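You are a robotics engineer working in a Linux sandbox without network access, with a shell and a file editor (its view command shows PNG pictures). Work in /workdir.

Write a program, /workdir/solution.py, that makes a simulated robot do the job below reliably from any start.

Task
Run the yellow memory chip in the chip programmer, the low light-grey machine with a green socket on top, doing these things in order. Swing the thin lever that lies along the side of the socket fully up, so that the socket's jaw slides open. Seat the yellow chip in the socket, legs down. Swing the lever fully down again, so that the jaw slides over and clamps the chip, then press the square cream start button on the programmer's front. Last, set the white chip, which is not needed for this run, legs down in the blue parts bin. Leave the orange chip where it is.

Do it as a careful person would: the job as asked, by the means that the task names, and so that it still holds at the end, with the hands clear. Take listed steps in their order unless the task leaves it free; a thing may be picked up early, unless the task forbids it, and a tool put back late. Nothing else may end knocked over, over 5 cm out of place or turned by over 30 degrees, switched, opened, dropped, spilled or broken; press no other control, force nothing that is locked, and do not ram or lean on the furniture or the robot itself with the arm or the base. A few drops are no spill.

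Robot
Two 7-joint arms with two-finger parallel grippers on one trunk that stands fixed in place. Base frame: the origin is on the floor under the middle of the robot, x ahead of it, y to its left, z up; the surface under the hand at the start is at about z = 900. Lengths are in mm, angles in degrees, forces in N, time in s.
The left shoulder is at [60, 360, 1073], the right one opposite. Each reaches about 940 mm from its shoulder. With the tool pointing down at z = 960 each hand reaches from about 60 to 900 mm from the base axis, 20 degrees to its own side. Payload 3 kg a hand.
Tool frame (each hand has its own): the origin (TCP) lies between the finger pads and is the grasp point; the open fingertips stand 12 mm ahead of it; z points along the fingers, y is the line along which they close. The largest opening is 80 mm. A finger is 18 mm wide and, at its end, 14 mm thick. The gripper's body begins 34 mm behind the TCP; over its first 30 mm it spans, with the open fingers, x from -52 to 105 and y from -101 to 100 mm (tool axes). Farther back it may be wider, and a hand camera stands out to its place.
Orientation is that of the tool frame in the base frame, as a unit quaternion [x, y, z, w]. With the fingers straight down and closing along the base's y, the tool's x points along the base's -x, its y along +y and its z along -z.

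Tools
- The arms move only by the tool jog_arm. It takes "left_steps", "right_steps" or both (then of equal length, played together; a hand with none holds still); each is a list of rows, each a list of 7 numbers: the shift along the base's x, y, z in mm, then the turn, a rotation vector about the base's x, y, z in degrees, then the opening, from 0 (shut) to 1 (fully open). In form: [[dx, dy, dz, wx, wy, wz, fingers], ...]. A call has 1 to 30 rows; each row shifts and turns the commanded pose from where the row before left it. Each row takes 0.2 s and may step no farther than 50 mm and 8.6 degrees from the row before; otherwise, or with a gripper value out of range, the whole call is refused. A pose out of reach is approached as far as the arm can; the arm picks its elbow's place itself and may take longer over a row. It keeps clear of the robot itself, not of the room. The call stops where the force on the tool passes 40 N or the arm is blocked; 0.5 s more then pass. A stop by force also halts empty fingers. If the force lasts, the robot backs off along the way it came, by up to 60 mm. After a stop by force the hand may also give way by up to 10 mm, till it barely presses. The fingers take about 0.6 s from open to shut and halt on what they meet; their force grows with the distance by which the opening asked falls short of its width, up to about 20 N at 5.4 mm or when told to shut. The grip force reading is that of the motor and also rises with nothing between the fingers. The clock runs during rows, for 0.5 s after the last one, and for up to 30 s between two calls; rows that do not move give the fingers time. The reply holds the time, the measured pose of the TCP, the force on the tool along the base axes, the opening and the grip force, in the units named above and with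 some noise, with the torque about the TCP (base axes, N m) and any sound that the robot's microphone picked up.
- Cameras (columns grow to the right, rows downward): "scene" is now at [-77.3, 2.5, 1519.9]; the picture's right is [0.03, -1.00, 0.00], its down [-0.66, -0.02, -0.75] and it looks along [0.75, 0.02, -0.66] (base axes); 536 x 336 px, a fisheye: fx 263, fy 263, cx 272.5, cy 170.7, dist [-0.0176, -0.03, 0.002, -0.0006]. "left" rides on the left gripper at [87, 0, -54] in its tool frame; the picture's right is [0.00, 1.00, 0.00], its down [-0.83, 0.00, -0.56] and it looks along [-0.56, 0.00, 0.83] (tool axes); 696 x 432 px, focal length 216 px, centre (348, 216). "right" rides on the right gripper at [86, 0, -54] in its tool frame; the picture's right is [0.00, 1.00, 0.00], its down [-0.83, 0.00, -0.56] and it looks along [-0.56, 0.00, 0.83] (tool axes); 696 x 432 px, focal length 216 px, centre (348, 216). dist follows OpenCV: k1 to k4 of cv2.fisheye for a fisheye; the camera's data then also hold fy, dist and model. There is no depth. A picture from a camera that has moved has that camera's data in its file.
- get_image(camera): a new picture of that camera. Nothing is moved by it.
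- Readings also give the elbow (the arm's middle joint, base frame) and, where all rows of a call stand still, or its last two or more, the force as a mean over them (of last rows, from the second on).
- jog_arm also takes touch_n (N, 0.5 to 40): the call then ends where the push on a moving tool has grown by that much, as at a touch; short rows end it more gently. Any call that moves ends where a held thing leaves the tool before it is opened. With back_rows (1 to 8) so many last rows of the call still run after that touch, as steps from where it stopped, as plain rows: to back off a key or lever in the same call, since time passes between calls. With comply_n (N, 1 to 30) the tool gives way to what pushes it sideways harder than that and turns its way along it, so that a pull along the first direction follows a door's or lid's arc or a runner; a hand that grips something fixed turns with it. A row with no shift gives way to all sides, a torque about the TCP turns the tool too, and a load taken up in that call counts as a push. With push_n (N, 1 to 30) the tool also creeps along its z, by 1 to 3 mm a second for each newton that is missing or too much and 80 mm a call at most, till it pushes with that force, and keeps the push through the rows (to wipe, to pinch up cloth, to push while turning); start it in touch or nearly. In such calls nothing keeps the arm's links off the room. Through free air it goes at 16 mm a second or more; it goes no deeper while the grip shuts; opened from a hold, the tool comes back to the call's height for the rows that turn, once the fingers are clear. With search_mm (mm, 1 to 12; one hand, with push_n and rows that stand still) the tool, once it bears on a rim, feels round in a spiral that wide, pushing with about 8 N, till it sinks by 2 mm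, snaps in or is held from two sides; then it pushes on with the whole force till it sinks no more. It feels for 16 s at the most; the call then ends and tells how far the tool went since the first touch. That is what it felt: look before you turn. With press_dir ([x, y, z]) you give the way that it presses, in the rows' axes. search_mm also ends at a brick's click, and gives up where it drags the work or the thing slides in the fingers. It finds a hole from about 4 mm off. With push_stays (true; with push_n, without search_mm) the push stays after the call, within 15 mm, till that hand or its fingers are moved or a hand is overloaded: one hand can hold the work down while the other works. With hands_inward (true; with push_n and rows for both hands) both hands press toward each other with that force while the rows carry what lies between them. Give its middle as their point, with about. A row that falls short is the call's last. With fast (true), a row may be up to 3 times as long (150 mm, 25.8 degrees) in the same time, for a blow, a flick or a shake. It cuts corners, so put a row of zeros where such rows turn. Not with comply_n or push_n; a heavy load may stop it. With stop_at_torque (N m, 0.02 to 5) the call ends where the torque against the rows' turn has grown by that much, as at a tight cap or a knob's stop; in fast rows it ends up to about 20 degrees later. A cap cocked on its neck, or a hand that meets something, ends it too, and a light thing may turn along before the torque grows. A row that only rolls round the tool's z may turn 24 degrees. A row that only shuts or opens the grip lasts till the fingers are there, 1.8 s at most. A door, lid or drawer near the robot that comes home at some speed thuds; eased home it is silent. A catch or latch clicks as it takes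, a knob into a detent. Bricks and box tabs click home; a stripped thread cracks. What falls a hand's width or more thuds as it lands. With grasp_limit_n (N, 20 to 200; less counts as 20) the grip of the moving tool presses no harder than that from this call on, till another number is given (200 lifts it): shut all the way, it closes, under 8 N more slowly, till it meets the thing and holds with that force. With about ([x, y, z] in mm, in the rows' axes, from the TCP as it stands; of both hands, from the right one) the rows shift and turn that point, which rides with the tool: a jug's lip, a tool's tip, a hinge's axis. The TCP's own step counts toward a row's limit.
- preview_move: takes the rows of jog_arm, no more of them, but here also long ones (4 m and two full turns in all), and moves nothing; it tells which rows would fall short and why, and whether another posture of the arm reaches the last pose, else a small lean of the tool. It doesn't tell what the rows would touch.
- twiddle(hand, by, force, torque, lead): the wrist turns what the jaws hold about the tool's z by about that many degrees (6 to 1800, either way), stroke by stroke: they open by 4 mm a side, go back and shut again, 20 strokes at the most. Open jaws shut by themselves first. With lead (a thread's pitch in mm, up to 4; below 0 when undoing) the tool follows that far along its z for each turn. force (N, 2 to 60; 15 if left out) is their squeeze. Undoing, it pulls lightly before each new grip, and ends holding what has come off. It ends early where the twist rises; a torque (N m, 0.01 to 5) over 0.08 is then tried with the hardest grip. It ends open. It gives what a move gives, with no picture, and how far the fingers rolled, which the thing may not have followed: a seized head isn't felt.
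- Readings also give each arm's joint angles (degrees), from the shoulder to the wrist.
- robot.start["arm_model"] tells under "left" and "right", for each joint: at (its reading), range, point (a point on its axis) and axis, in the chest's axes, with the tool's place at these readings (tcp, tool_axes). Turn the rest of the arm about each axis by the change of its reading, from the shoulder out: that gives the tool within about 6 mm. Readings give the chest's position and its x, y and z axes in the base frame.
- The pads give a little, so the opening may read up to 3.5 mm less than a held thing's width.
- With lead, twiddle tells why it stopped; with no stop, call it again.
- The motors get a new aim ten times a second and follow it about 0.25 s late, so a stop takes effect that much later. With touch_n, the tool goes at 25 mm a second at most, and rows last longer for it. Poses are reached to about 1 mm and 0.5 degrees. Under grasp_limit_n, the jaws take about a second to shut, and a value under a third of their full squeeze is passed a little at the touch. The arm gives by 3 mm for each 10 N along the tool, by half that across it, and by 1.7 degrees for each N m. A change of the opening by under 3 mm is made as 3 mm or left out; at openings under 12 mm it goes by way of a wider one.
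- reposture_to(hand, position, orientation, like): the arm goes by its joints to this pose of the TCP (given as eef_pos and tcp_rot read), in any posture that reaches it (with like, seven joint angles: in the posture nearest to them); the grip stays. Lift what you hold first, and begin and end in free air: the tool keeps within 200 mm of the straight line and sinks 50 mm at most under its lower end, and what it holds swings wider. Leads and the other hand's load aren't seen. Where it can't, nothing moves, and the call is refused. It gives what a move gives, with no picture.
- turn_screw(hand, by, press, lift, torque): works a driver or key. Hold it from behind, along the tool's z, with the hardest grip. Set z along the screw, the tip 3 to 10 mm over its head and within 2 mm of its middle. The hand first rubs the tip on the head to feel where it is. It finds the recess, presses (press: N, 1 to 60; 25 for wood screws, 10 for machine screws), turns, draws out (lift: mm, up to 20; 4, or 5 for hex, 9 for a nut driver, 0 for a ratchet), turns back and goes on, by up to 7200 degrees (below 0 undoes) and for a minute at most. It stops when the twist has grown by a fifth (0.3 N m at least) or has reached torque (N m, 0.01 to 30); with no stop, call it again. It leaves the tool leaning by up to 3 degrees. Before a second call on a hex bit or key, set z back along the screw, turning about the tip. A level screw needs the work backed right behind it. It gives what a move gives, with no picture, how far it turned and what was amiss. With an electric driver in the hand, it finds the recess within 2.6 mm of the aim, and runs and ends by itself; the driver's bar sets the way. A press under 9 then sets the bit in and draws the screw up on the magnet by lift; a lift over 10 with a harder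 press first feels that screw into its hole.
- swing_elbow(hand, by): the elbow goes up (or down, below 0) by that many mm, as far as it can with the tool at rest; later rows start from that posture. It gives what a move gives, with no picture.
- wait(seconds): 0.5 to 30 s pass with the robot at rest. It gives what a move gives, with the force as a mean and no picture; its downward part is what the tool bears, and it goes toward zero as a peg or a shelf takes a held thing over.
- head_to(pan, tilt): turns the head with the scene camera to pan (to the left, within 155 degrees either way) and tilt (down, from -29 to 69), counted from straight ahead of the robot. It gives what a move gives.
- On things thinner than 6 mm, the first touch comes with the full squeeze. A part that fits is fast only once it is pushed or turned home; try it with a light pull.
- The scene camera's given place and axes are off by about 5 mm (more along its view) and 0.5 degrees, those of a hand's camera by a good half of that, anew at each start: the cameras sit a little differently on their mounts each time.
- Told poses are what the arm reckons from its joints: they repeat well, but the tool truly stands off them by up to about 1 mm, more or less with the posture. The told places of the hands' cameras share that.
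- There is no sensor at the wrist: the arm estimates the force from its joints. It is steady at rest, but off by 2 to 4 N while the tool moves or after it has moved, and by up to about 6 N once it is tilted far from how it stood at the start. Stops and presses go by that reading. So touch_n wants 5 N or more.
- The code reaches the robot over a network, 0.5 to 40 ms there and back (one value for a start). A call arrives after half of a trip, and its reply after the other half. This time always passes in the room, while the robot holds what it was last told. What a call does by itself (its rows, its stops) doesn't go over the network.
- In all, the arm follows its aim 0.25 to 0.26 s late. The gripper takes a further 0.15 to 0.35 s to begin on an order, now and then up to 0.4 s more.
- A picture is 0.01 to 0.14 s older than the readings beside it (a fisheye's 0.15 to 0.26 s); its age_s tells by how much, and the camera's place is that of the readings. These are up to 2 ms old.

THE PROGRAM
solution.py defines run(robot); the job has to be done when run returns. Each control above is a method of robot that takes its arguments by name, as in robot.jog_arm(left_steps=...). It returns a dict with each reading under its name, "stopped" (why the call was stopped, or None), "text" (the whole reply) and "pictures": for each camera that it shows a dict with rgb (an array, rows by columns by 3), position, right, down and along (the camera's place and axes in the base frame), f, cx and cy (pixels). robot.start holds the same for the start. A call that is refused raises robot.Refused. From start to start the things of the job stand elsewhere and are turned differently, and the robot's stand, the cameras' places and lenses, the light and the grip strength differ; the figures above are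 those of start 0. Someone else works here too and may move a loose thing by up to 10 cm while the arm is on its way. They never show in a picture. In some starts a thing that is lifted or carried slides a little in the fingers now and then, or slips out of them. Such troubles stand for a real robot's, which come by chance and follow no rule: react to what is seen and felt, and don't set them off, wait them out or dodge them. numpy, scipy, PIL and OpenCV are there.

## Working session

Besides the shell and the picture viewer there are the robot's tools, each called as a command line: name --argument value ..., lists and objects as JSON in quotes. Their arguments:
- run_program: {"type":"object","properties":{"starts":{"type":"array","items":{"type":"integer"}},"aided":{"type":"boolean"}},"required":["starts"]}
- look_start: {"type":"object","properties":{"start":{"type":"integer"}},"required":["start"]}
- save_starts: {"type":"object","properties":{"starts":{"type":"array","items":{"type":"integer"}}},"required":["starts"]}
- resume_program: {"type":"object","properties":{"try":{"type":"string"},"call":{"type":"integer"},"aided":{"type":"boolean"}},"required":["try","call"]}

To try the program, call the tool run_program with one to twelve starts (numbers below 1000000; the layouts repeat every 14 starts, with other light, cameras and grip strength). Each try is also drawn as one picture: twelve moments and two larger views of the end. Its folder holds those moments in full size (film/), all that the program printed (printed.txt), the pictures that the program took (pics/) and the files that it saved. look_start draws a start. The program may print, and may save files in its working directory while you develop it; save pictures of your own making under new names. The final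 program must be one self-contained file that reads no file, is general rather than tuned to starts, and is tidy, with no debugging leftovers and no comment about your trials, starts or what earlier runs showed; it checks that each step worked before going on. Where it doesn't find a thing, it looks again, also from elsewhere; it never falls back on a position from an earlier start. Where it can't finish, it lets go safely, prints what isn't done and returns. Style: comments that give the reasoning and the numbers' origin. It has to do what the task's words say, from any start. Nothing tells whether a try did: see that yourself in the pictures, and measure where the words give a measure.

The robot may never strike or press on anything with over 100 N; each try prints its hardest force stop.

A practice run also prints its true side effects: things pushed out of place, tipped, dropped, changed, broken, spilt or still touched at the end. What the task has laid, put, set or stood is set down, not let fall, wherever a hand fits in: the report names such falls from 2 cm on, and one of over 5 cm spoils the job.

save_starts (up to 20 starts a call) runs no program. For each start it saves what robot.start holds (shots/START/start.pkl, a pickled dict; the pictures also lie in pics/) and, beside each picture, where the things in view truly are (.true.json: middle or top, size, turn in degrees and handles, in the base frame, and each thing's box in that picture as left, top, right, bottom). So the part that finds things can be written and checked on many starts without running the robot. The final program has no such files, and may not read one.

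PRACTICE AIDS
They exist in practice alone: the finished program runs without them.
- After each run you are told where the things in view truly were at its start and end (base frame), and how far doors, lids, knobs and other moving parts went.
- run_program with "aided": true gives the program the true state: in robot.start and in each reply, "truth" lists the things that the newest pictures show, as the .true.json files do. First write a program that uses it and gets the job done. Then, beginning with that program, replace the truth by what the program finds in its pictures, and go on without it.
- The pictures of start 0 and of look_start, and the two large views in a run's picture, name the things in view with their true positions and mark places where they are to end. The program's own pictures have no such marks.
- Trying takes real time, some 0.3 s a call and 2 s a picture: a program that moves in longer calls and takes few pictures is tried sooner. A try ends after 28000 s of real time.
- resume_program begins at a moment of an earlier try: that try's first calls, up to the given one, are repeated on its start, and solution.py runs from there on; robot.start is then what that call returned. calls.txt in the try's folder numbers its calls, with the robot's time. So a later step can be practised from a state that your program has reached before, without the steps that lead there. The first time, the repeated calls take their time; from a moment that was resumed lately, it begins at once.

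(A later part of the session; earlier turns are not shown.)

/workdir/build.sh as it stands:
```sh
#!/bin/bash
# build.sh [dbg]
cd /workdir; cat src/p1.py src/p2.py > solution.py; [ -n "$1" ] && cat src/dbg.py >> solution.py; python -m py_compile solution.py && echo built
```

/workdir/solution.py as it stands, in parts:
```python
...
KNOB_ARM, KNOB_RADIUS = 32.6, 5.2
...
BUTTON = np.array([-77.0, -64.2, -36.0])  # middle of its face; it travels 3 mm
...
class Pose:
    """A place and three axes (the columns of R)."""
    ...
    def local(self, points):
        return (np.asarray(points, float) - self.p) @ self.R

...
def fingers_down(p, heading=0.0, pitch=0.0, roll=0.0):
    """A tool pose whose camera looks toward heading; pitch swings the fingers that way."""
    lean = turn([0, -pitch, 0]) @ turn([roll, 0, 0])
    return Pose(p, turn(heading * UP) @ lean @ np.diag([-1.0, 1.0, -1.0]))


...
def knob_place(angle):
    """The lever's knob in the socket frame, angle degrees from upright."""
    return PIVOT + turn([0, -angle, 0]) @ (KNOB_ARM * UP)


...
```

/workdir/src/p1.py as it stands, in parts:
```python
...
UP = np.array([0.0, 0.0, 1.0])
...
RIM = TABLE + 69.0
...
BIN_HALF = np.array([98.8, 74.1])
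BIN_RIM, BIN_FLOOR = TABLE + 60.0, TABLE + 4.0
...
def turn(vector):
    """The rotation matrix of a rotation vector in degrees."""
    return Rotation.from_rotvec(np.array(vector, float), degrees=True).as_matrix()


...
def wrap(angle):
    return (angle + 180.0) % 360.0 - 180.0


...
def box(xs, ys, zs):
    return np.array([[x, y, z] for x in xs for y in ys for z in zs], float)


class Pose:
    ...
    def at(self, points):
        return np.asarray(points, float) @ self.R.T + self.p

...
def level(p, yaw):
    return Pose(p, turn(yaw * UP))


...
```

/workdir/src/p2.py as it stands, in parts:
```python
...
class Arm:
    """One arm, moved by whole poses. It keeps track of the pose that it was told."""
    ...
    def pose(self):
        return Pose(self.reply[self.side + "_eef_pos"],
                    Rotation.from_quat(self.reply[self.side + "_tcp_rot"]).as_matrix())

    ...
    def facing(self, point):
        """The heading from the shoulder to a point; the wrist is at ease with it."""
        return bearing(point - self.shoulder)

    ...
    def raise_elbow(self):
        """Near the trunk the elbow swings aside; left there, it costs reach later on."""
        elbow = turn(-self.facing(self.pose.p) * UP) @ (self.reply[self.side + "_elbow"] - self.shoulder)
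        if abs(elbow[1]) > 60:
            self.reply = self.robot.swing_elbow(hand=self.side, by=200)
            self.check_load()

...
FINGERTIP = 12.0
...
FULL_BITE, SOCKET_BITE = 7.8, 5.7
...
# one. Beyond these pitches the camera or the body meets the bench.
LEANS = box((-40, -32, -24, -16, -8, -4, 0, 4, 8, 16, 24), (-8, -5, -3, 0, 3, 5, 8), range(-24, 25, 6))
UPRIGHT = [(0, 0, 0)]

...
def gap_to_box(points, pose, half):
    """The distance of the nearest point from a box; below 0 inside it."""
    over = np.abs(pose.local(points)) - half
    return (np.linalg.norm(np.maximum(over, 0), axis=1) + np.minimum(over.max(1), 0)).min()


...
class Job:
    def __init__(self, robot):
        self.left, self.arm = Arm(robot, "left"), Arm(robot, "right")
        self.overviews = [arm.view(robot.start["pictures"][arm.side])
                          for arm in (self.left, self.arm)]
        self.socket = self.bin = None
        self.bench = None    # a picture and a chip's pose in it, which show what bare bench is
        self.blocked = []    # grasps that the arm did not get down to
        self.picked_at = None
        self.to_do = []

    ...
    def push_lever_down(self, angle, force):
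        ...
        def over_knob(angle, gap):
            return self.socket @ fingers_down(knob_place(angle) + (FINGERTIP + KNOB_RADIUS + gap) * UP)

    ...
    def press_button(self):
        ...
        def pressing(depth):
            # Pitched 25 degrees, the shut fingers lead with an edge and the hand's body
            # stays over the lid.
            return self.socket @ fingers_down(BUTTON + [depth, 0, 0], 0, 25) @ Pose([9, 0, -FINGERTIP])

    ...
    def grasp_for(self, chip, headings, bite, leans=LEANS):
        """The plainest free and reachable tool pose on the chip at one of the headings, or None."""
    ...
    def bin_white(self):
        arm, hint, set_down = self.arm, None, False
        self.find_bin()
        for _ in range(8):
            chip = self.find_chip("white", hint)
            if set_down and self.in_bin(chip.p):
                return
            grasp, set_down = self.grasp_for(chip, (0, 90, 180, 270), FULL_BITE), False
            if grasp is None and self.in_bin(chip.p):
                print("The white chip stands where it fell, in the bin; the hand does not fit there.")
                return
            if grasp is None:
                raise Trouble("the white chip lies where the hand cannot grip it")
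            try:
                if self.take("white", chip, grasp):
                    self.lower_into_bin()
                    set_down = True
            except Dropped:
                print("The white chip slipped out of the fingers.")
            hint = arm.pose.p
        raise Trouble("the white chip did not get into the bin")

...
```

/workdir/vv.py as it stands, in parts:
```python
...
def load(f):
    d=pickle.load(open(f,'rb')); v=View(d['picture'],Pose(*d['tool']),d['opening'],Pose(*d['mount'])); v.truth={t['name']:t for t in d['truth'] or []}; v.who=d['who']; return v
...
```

View /workdir/pics/v.png

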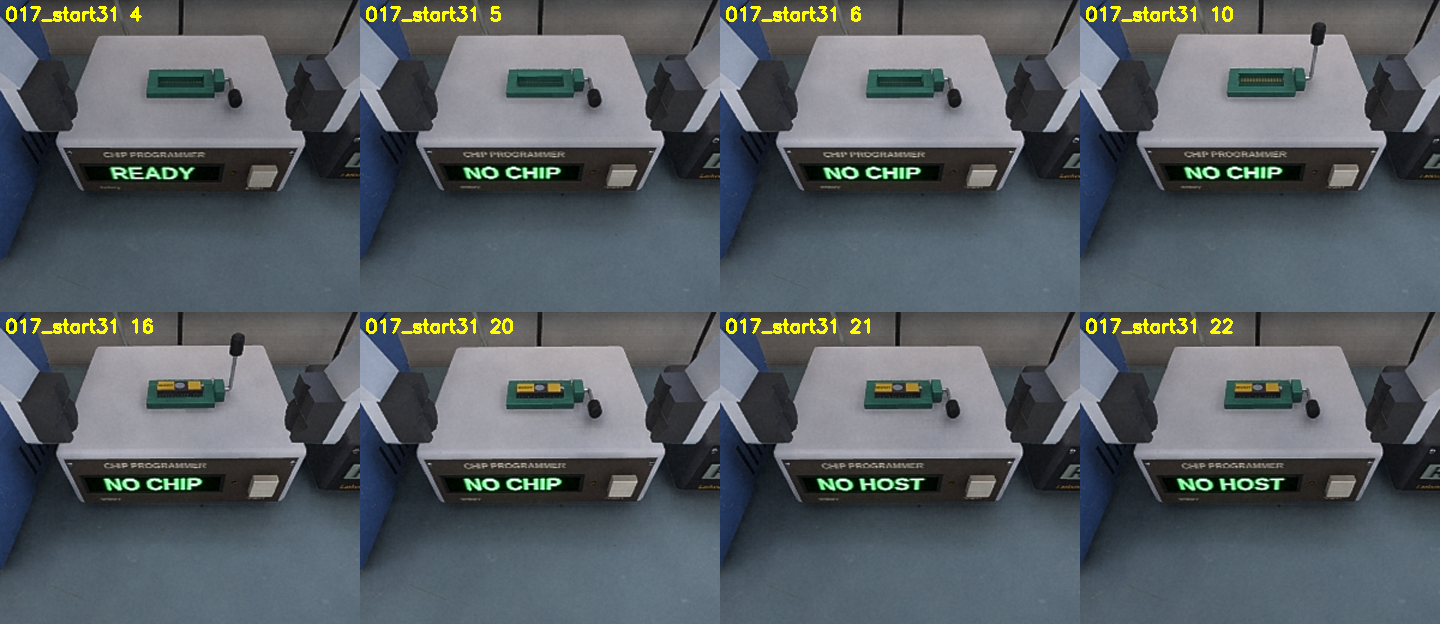

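```bash
cd /workdir && cat t9.py; ./build.sh dbg; cat > moved.py <<'E'
import glob,re,pickle,json
import numpy as np
# where did things truly go between looks?
for d in sorted(glob.glob('runs/0[01][0-9]_start*')):
    fs=sorted(glob.glob(d+'/v*.pkl'))
    first={};out=[]
    for f in fs:
        v=pickle.load(open(f,'rb'))
        for t in v.get('truth') or []:
            n=t['name']; p=t.get('centre',t.get('top'))
            if n in('parts bin','test memory chip','blank memory chip','boot memory chip','chip socket') and p is not None:
                p=np.array(p)
                if n in first and np.linalg.norm(p-first[n])>12 and p[2]<906 and first[n][2]<906 or (n=='chip socket' and n in first and np.linalg.norm(p-first[n])>12):
                    out.append('%s %s>%s @%s %s'%(n,first[n][:2],p[:2],f[-7:-4],v['who'][:25]))
                first[n]=p
    if out: print(d[5:],out)
E
python moved.py | cut -c1-260
```

```text
# offline: which grasps does the geometry allow?
import sys,pickle,time,json
exec(open('src/p1.py').read()+open('src/p2.py').read())
np.set_printoptions(precision=1,suppress=True,linewidth=200)
class Rb:
    start=pickle.load(open('shots/0/start.pkl','rb'))
Arm.view=lambda s,p:None
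Arm.can_reach=lambda s,p: np.linalg.norm((p.at([0,0,-210])-s.shoulder)[:2])<800
J=Job(Rb()); J.socket=level([743,-671,RIM],-45)
def desc(chip,g):
    if g is None: return None
    l=chip.inverse()@g; return 'head %.0f pitch %.0f roll %.0f'%(bearing(l.R[:,1])-90,np.degrees(np.arcsin(-l.R[2,0])),np.degrees(np.arcsin(l.R[2,1])))
L={10:([311,-298,79],[622,-14,-45],[514,-272,41]),11:([313,-296,-140],[622,-14,-45],[463,-314,56]),4:([354,-283,-135],[651,37,8],[595,-139,-88]),6:([354,-288,96],[671,31,147],[619,-123,-149]),3:([354,-283,-135],[658,21,-45],[617,-164,-126])}
for k,(y,w,b) in L.items():
    J.bin=level([*b[:2],BIN_RIM],b[2])
    for c in (y,w):
        chip=level([*c[:2],909.3],c[2]); print(k,c,desc(chip,J.grasp_for(chip,(0,90,180,270),FULL_BITE)))
rng=np.random.default_rng(0)
J.bin=level([550,-180,BIN_RIM],20)
for name,sd in (('bin centre',8),('bin wide',25)):
    ok=0;t=time.time()
    for i in range(40):
        chip=J.bin@level([*np.clip(rng.normal(0,sd,2),-50,50),913.3-BIN_RIM],rng.uniform(0,360)); ok+=J.grasp_for(chip,(0,90,180,270),FULL_BITE) is not None
    print(name,ok/40,(time.time()-t)/40)
for d in (20,30,45,60,80,110):
    ok=0
    for i in range(20):
        chip=J.bin@level([rng.uniform(-80,80),74+d,909.3-BIN_RIM],rng.uniform(0,360)); ok+=J.grasp_for(chip,(0,90,180,270),FULL_BITE) is not None
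    ok2=0
    for i in range(20):
        chip=J.socket@level([-77-d,rng.uniform(-50,50),909.3-RIM],rng.uniform(0,360)); ok2+=J.grasp_for(chip,(0,90,180,270),FULL_BITE) is not None
    print('beside bin / before case',d,ok/20,ok2/20)
for r in (180,200,230,260):
    ok=0
    for i in range(20):
        chip=level([60+r,-380,909.3],rng.uniform(0,360)); ok+=J.grasp_for(chip,(0,90,180,270),FULL_BITE) is not None
    print('near',r,ok/20)
built
009_start8 ['parts bin [ 637. -126.]>[ 544. -155.] @v14 take<bin_white']
010_start10 ['boot memory chip [ 311. -298.]>[ 351. -438.] @v09 look_from<overview<find<f']
010_start11 ['parts bin [ 463. -314.]>[ 505. -266.] @v08 take<relay<seat_yellow']
010_start12 ['boot memory chip [ 329. -282.]>[ 370. -402.] @v09 look_from<overview<find<f']
010_start6 ['parts bin [ 619. -123.]>[ 621. -202.] @v17 take<bin_white']
011_start10 ['boot memory chip [ 311. -298.]>[ 371. -439.] @v09 look_from<overview<find<f']
011_start11 ['boot memory chip [ 313. -296.]>[ 354. -495.] @v09 look_from<overview<find<f']
012_start0 ['boot memory chip [ 363. -279.]>[ 393. -552.] @v02 look_from<truth<_run_code', 'test memory chip [ 619. -343.]>[ 551. -495.] @v07 look_from<truth<_run_code', 'test memory chip [ 551. -495.]>[ 524. -498.] @v08 look_from<truth<_run_code', 'blank memo
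012_start3 ['boot memory chip [ 354. -283.]>[ 402. -557.] @v02 look_from<truth<_run_code', 'boot memory chip [ 401. -559.]>[ 428. -533.] @v04 look_from<truth<_run_code', 'boot memory chip [ 428. -533.]>[ 368. -574.] @v05 look_from<truth<_run_code', 'test memor
012_start4 ['boot memory chip [ 354. -283.]>[ 400. -560.] @v02 look_from<truth<_run_code', 'boot memory chip [ 400. -560.]>[ 430. -569.] @v03 look_from<truth<_run_code', 'boot memory chip [ 430. -569.]>[ 409. -570.] @v04 look_from<truth<_run_code', 'boot memor
015_start24 ['boot memory chip [ 311. -298.]>[ 371. -458.] @v09 look_from<overview<find<f']
015_start25 ['parts bin [ 463. -314.]>[ 425. -382.] @v08 take<seat_yellow', 'boot memory chip [ 313. -296.]>[ 333. -574.] @v09 look_from<overview<find<f']
015_start39 ['boot memory chip [ 313. -296.]>[ 353. -497.] @v09 look_from<overview<find<f']
016_start23 ['boot memory chip [ 368. -270.]>[ 388. -350.] @v09 look_from<overview<find<f']
016_start26 ['boot memory chip [ 329. -282.]>[ 389. -402.] @v09 look_from<overview<find<f']
016_start32 ['parts bin [ 595. -138.]>[ 561. -195.] @v18 take<bin_white']
```

```bash
cd /workdir && cat > t10.py <<'E'
import sys,pickle,time,json,glob
exec(open('src/p1.py').read()+open('src/p2.py').read())
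np.set_printoptions(precision=1,suppress=True,linewidth=200)
class Rb:
    start=pickle.load(open('shots/0/start.pkl','rb'))
Arm.view=lambda s,p:None
Arm.can_reach=lambda s,p: np.linalg.norm((p.at([0,0,-210])-s.shoulder)[:2])<800
J=Job(Rb()); J.socket=level([743,-671,RIM],-45)
def lay(k):
    T={}
    for f in glob.glob(f'shots/{k}/**/*.true.json',recursive=True):
        d=json.load(open(f)); d=d if isinstance(d,list) else [v for v in d.values() if isinstance(v,list)][0]
        for t in d: T[t['name']]=t
    return T
rng=np.random.default_rng(int(sys.argv[1])); n=0; bad=[]
for k in range(14):
    T=lay(k)
    if not all(x in T for x in('parts bin','boot memory chip','blank memory chip')): print(k,'missing'); continue
    B=T['parts bin']; chips=[level([*T[c]['centre'][:2],909.3],T[c]['yaw']) for c in('boot memory chip','blank memory chip')]
    orange=level([619,-343,909.3],-135); m=0
    while m<12:
        a=rng.uniform(0,360); p=np.array(B['top'])+rng.uniform(50,100)*turn(a*UP)[:,0]
        J.bin=level([*p[:2],BIN_RIM],B['yaw'])
        foot=J.bin.at(box((-85,85),(-60,60),[0]))
        if (foot[:,0]-foot[:,1]).min()<566: continue
        gaps=[gap_to_box(c.at(box(np.linspace(-18.5,18.5,5),(-7.5,7.5),[0])),J.bin,[*BIN_HALF,200]) for c in chips+[orange]]
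        if min(gaps)<0: continue
        m+=1
        for c,g,name in zip(chips,gaps,'YW'):
            n+=1
            if g<110 and J.grasp_for(c,(0,90,180,270),FULL_BITE) is None: bad.append((k,name,round(g,1),round(wrap(c.yaw-J.bin.yaw)%90)))
print(n,len(bad),bad)
E
time python t10.py 0
```

```text
336 7 [(8, 'W', np.float64(4.8), 49), (10, 'Y', np.float64(14.8), 38), (10, 'Y', np.float64(0.9), 38), (11, 'Y', np.float64(11.6), 74), (11, 'Y', np.float64(8.2), 74), (12, 'Y', np.float64(12.8), 8), (12, 'Y', np.float64(6.5), 8)]
real	0m33.258s
user	0m33.269s
sys	0m0.079s
```

```bash
cd /workdir && python - <<'E'
import glob,re
for d in sorted(glob.glob('runs/01[0156]_start*')):
    L=open(d+'/log.txt').read().split('\n'); out=[];z=None
    for i,l in enumerate(L):
        if l.startswith('  m') and l.split()[2].startswith('grip<take'):
            z=float(re.search(r'\[(.*?)\]',l)[1].split()[2]); k='boot' if 'seat' in l else 'blank'
        m=re.search(r'T (\w+) +\[(.*?)\].*in tool \[(.*)\]',l)
        if m and z and m[1]==k:
            t=[float(x) for x in m[3].split()]
            if t[2]<25: out.append('%s dz %.1f x %.1f'%(k,t[2]-(z-904.65),t[0]))
            z=None
    print(d[5:],out, 'DROP' if any('DROPPED' in l for l in L) else '')
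E
grep -B8 -A3 DROPPED runs/010_start7/log.txt | cut -c1-200
```

```text
010_start10 [] 
010_start11 [] 
010_start12 ['boot dz -0.4 x 1.3', 'blank dz -0.2 x 2.1'] 
010_start13 ['boot dz 0.0 x 0.7', 'blank dz 0.2 x -0.4'] 
010_start3 ['boot dz 0.5 x 1.4', 'blank dz 0.3 x 0.2'] 
010_start4 ['boot dz -0.2 x 0.9', 'blank dz 0.4 x -1.1'] 
010_start5 ['boot dz 0.3 x 0.2', 'blank dz -0.2 x 0.9'] 
010_start6 ['boot dz 0.3 x 2.4', 'blank dz 0.4 x 1.6'] 
010_start7 ['boot dz -0.4 x 0.3', 'blank dz 1.4 x -0.5'] 
011_start10 ['boot dz 0.6 x -0.2', 'blank dz 1.8 x -0.5'] 
011_start11 ['boot dz 0.3 x -0.6', 'blank dz 0.5 x -0.3'] 
011_start6 ['boot dz 0.5 x 2.3', 'blank dz -0.2 x 2.8'] 
011_start7 ['boot dz 0.9 x 1.1', 'blank dz -0.1 x 0.0'] 
015_start14 ['boot dz 0.0 x 0.5', 'blank dz 0.3 x 1.7'] 
015_start15 ['boot dz -0.8 x -0.3', 'blank dz 0.2 x 0.7'] 
015_start16 ['boot dz 1.2 x 0.9', 'blank dz 0.0 x 0.9'] 
015_start17 ['boot dz -0.7 x 0.0', 'blank dz 0.9 x 0.4'] 
015_start18 ['boot dz 2.1 x 0.5', 'blank dz 0.4 x 1.1'] 
015_start19 ['boot dz 0.3 x 0.9', 'blank dz 0.4 x -0.1'] 
015_start20 ['boot dz -0.5 x 0.7', 'blank dz 1.6 x 0.1'] 
015_start24 ['boot dz -0.2 x -1.0', 'blank dz 0.2 x -1.3'] 
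015_start25 ['boot dz 1.2 x 1.8', 'blank dz 0.4 x 1.7'] 
015_start39 ['boot dz 0.2 x 1.2', 'blank dz -0.2 x -1.3'] 
016_start21 ['boot dz -0.1 x 0.7', 'blank dz 0.4 x -0.6'] 
016_start22 ['boot dz 0.7 x 0.9', 'blank dz 0.5 x 0.6'] 
016_start23 ['boot dz -0.3 x -0.5', 'blank dz -0.1 x -0.4'] 
016_start26 ['boot dz 1.4 x 1.2', 'blank dz 0.1 x 0.0'] 
016_start31 ['boot dz 1.1 x 0.1', 'blank dz 0.3 x 0.2'] 
016_start32 ['boot dz 0.1 x 0.5', 'blank dz 0.5 x 0.4'] 
016_start33 ['boot dz 1.6 x 0.3', 'blank dz 0.7 x 0.8'] 
016_start34 ['boot dz -0.8 x 0.2', 'blank dz -0.2 x 0.6'] 
```

```bash
cd /workdir && ./build.sh && awk 'length>100{print FILENAME": "FNR": "length}' solution.py; python -m pyflakes solution.py 2>&1 | head; python - <<'E'
import re
s=open('/workdir/solution.py').read()
names=set(re.findall(r'^(?:def|class) (\w+)|^    def (\w+)',s,re.M)); names={a or b for a,b in names}
names|=set(re.findall(r'\b[A-Z][A-Z_]{2,}\b',s))
print([n for n in names if len(re.findall(r'\b'+n+r'\b',s))<2])
E
grep -n -A12 "def read_lever" solution.py; wc solution.py
```

```text
built
solution.py: 534: 105
solution.py: 610: 103
solution.py: 817: 103
solution.py: 846: 103
solution.py: 1123: 102
python3.13: No module named pyflakes
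['NOTCH', '__matmul__', 'CHAIN_APPROX_NONE', 'INTER_LINEAR', 'CC_STAT_AREA', 'RETR_EXTERNAL', 'RIGHT']
770:    def read_lever(self):
771-        self.arm.opening = 80.0
772-        for aside in (-20, -40):
773-            view = self.look_at_socket(fingers_down([-5, aside, 68]))
774-            angle = lever_angle(view, self.socket)
775-            if angle is not None:
776-                return angle
777-        raise Trouble("the lever was not seen")
778-
779-    def swing_lever(self, start, end):
780-        """Takes the knob between the fingertips and leads it along its arc."""
781-        arm = self.arm
782-
 1173  6732 54475 solution.py
```

```bash
cd /workdir && python - <<'E'
s=open('src/p2.py').read()
def rep(a,b):
    global s
    assert s.count(a)==1,(s.count(a),a)
    s=s.replace(a,b)
rep('''        elbow = turn(-self.facing(self.pose.p) * UP) @ (self.reply[self.side + "_elbow"] - self.shoulder)
        if abs(elbow[1]) > 60:''','''        arm_plane = level(self.shoulder, self.facing(self.pose.p))
        if abs(arm_plane.local(self.reply[self.side + "_elbow"])[1]) > 60:''')
rep('''LEANS = box((-40, -32, -24, -16, -8, -4, 0, 4, 8, 16, 24), (-8, -5, -3, 0, 3, 5, 8), range(-24, 25, 6))''',
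'''LEANS = box((-40, -32, -24, -16, -8, -4, 0, 4, 8, 16, 24), (-8, -5, -3, 0, 3, 5, 8),
            range(-24, 25, 6))''')
rep('''            return self.socket @ fingers_down(knob_place(angle) + (FINGERTIP + KNOB_RADIUS + gap) * UP)''',
'''            height = FINGERTIP + KNOB_RADIUS + gap
            return self.socket @ fingers_down(knob_place(angle) + height * UP)''')
rep('''            return self.socket @ fingers_down(BUTTON + [depth, 0, 0], 0, 25) @ Pose([9, 0, -FINGERTIP])''',
'''            edge = self.socket @ fingers_down(BUTTON + [depth, 0, 0], pitch=25)
            return edge @ Pose([9, 0, -FINGERTIP])''')
rep('''                print("The white chip stands where it fell, in the bin; the hand does not fit there.")''',
'''                print("The white chip stays where it fell in the bin: the hand does not fit there.")''')
rep('''        self.picked_at = None
        self.to_do = []''','''        self.picked_at = None
        self.to_do = []''')
open('src/p2.py','w').write(s)
E
./build.sh && awk 'length>100{print FILENAME": "FNR": "length}' solution.py; cp solution.py final_a.py
```

```text
built
```

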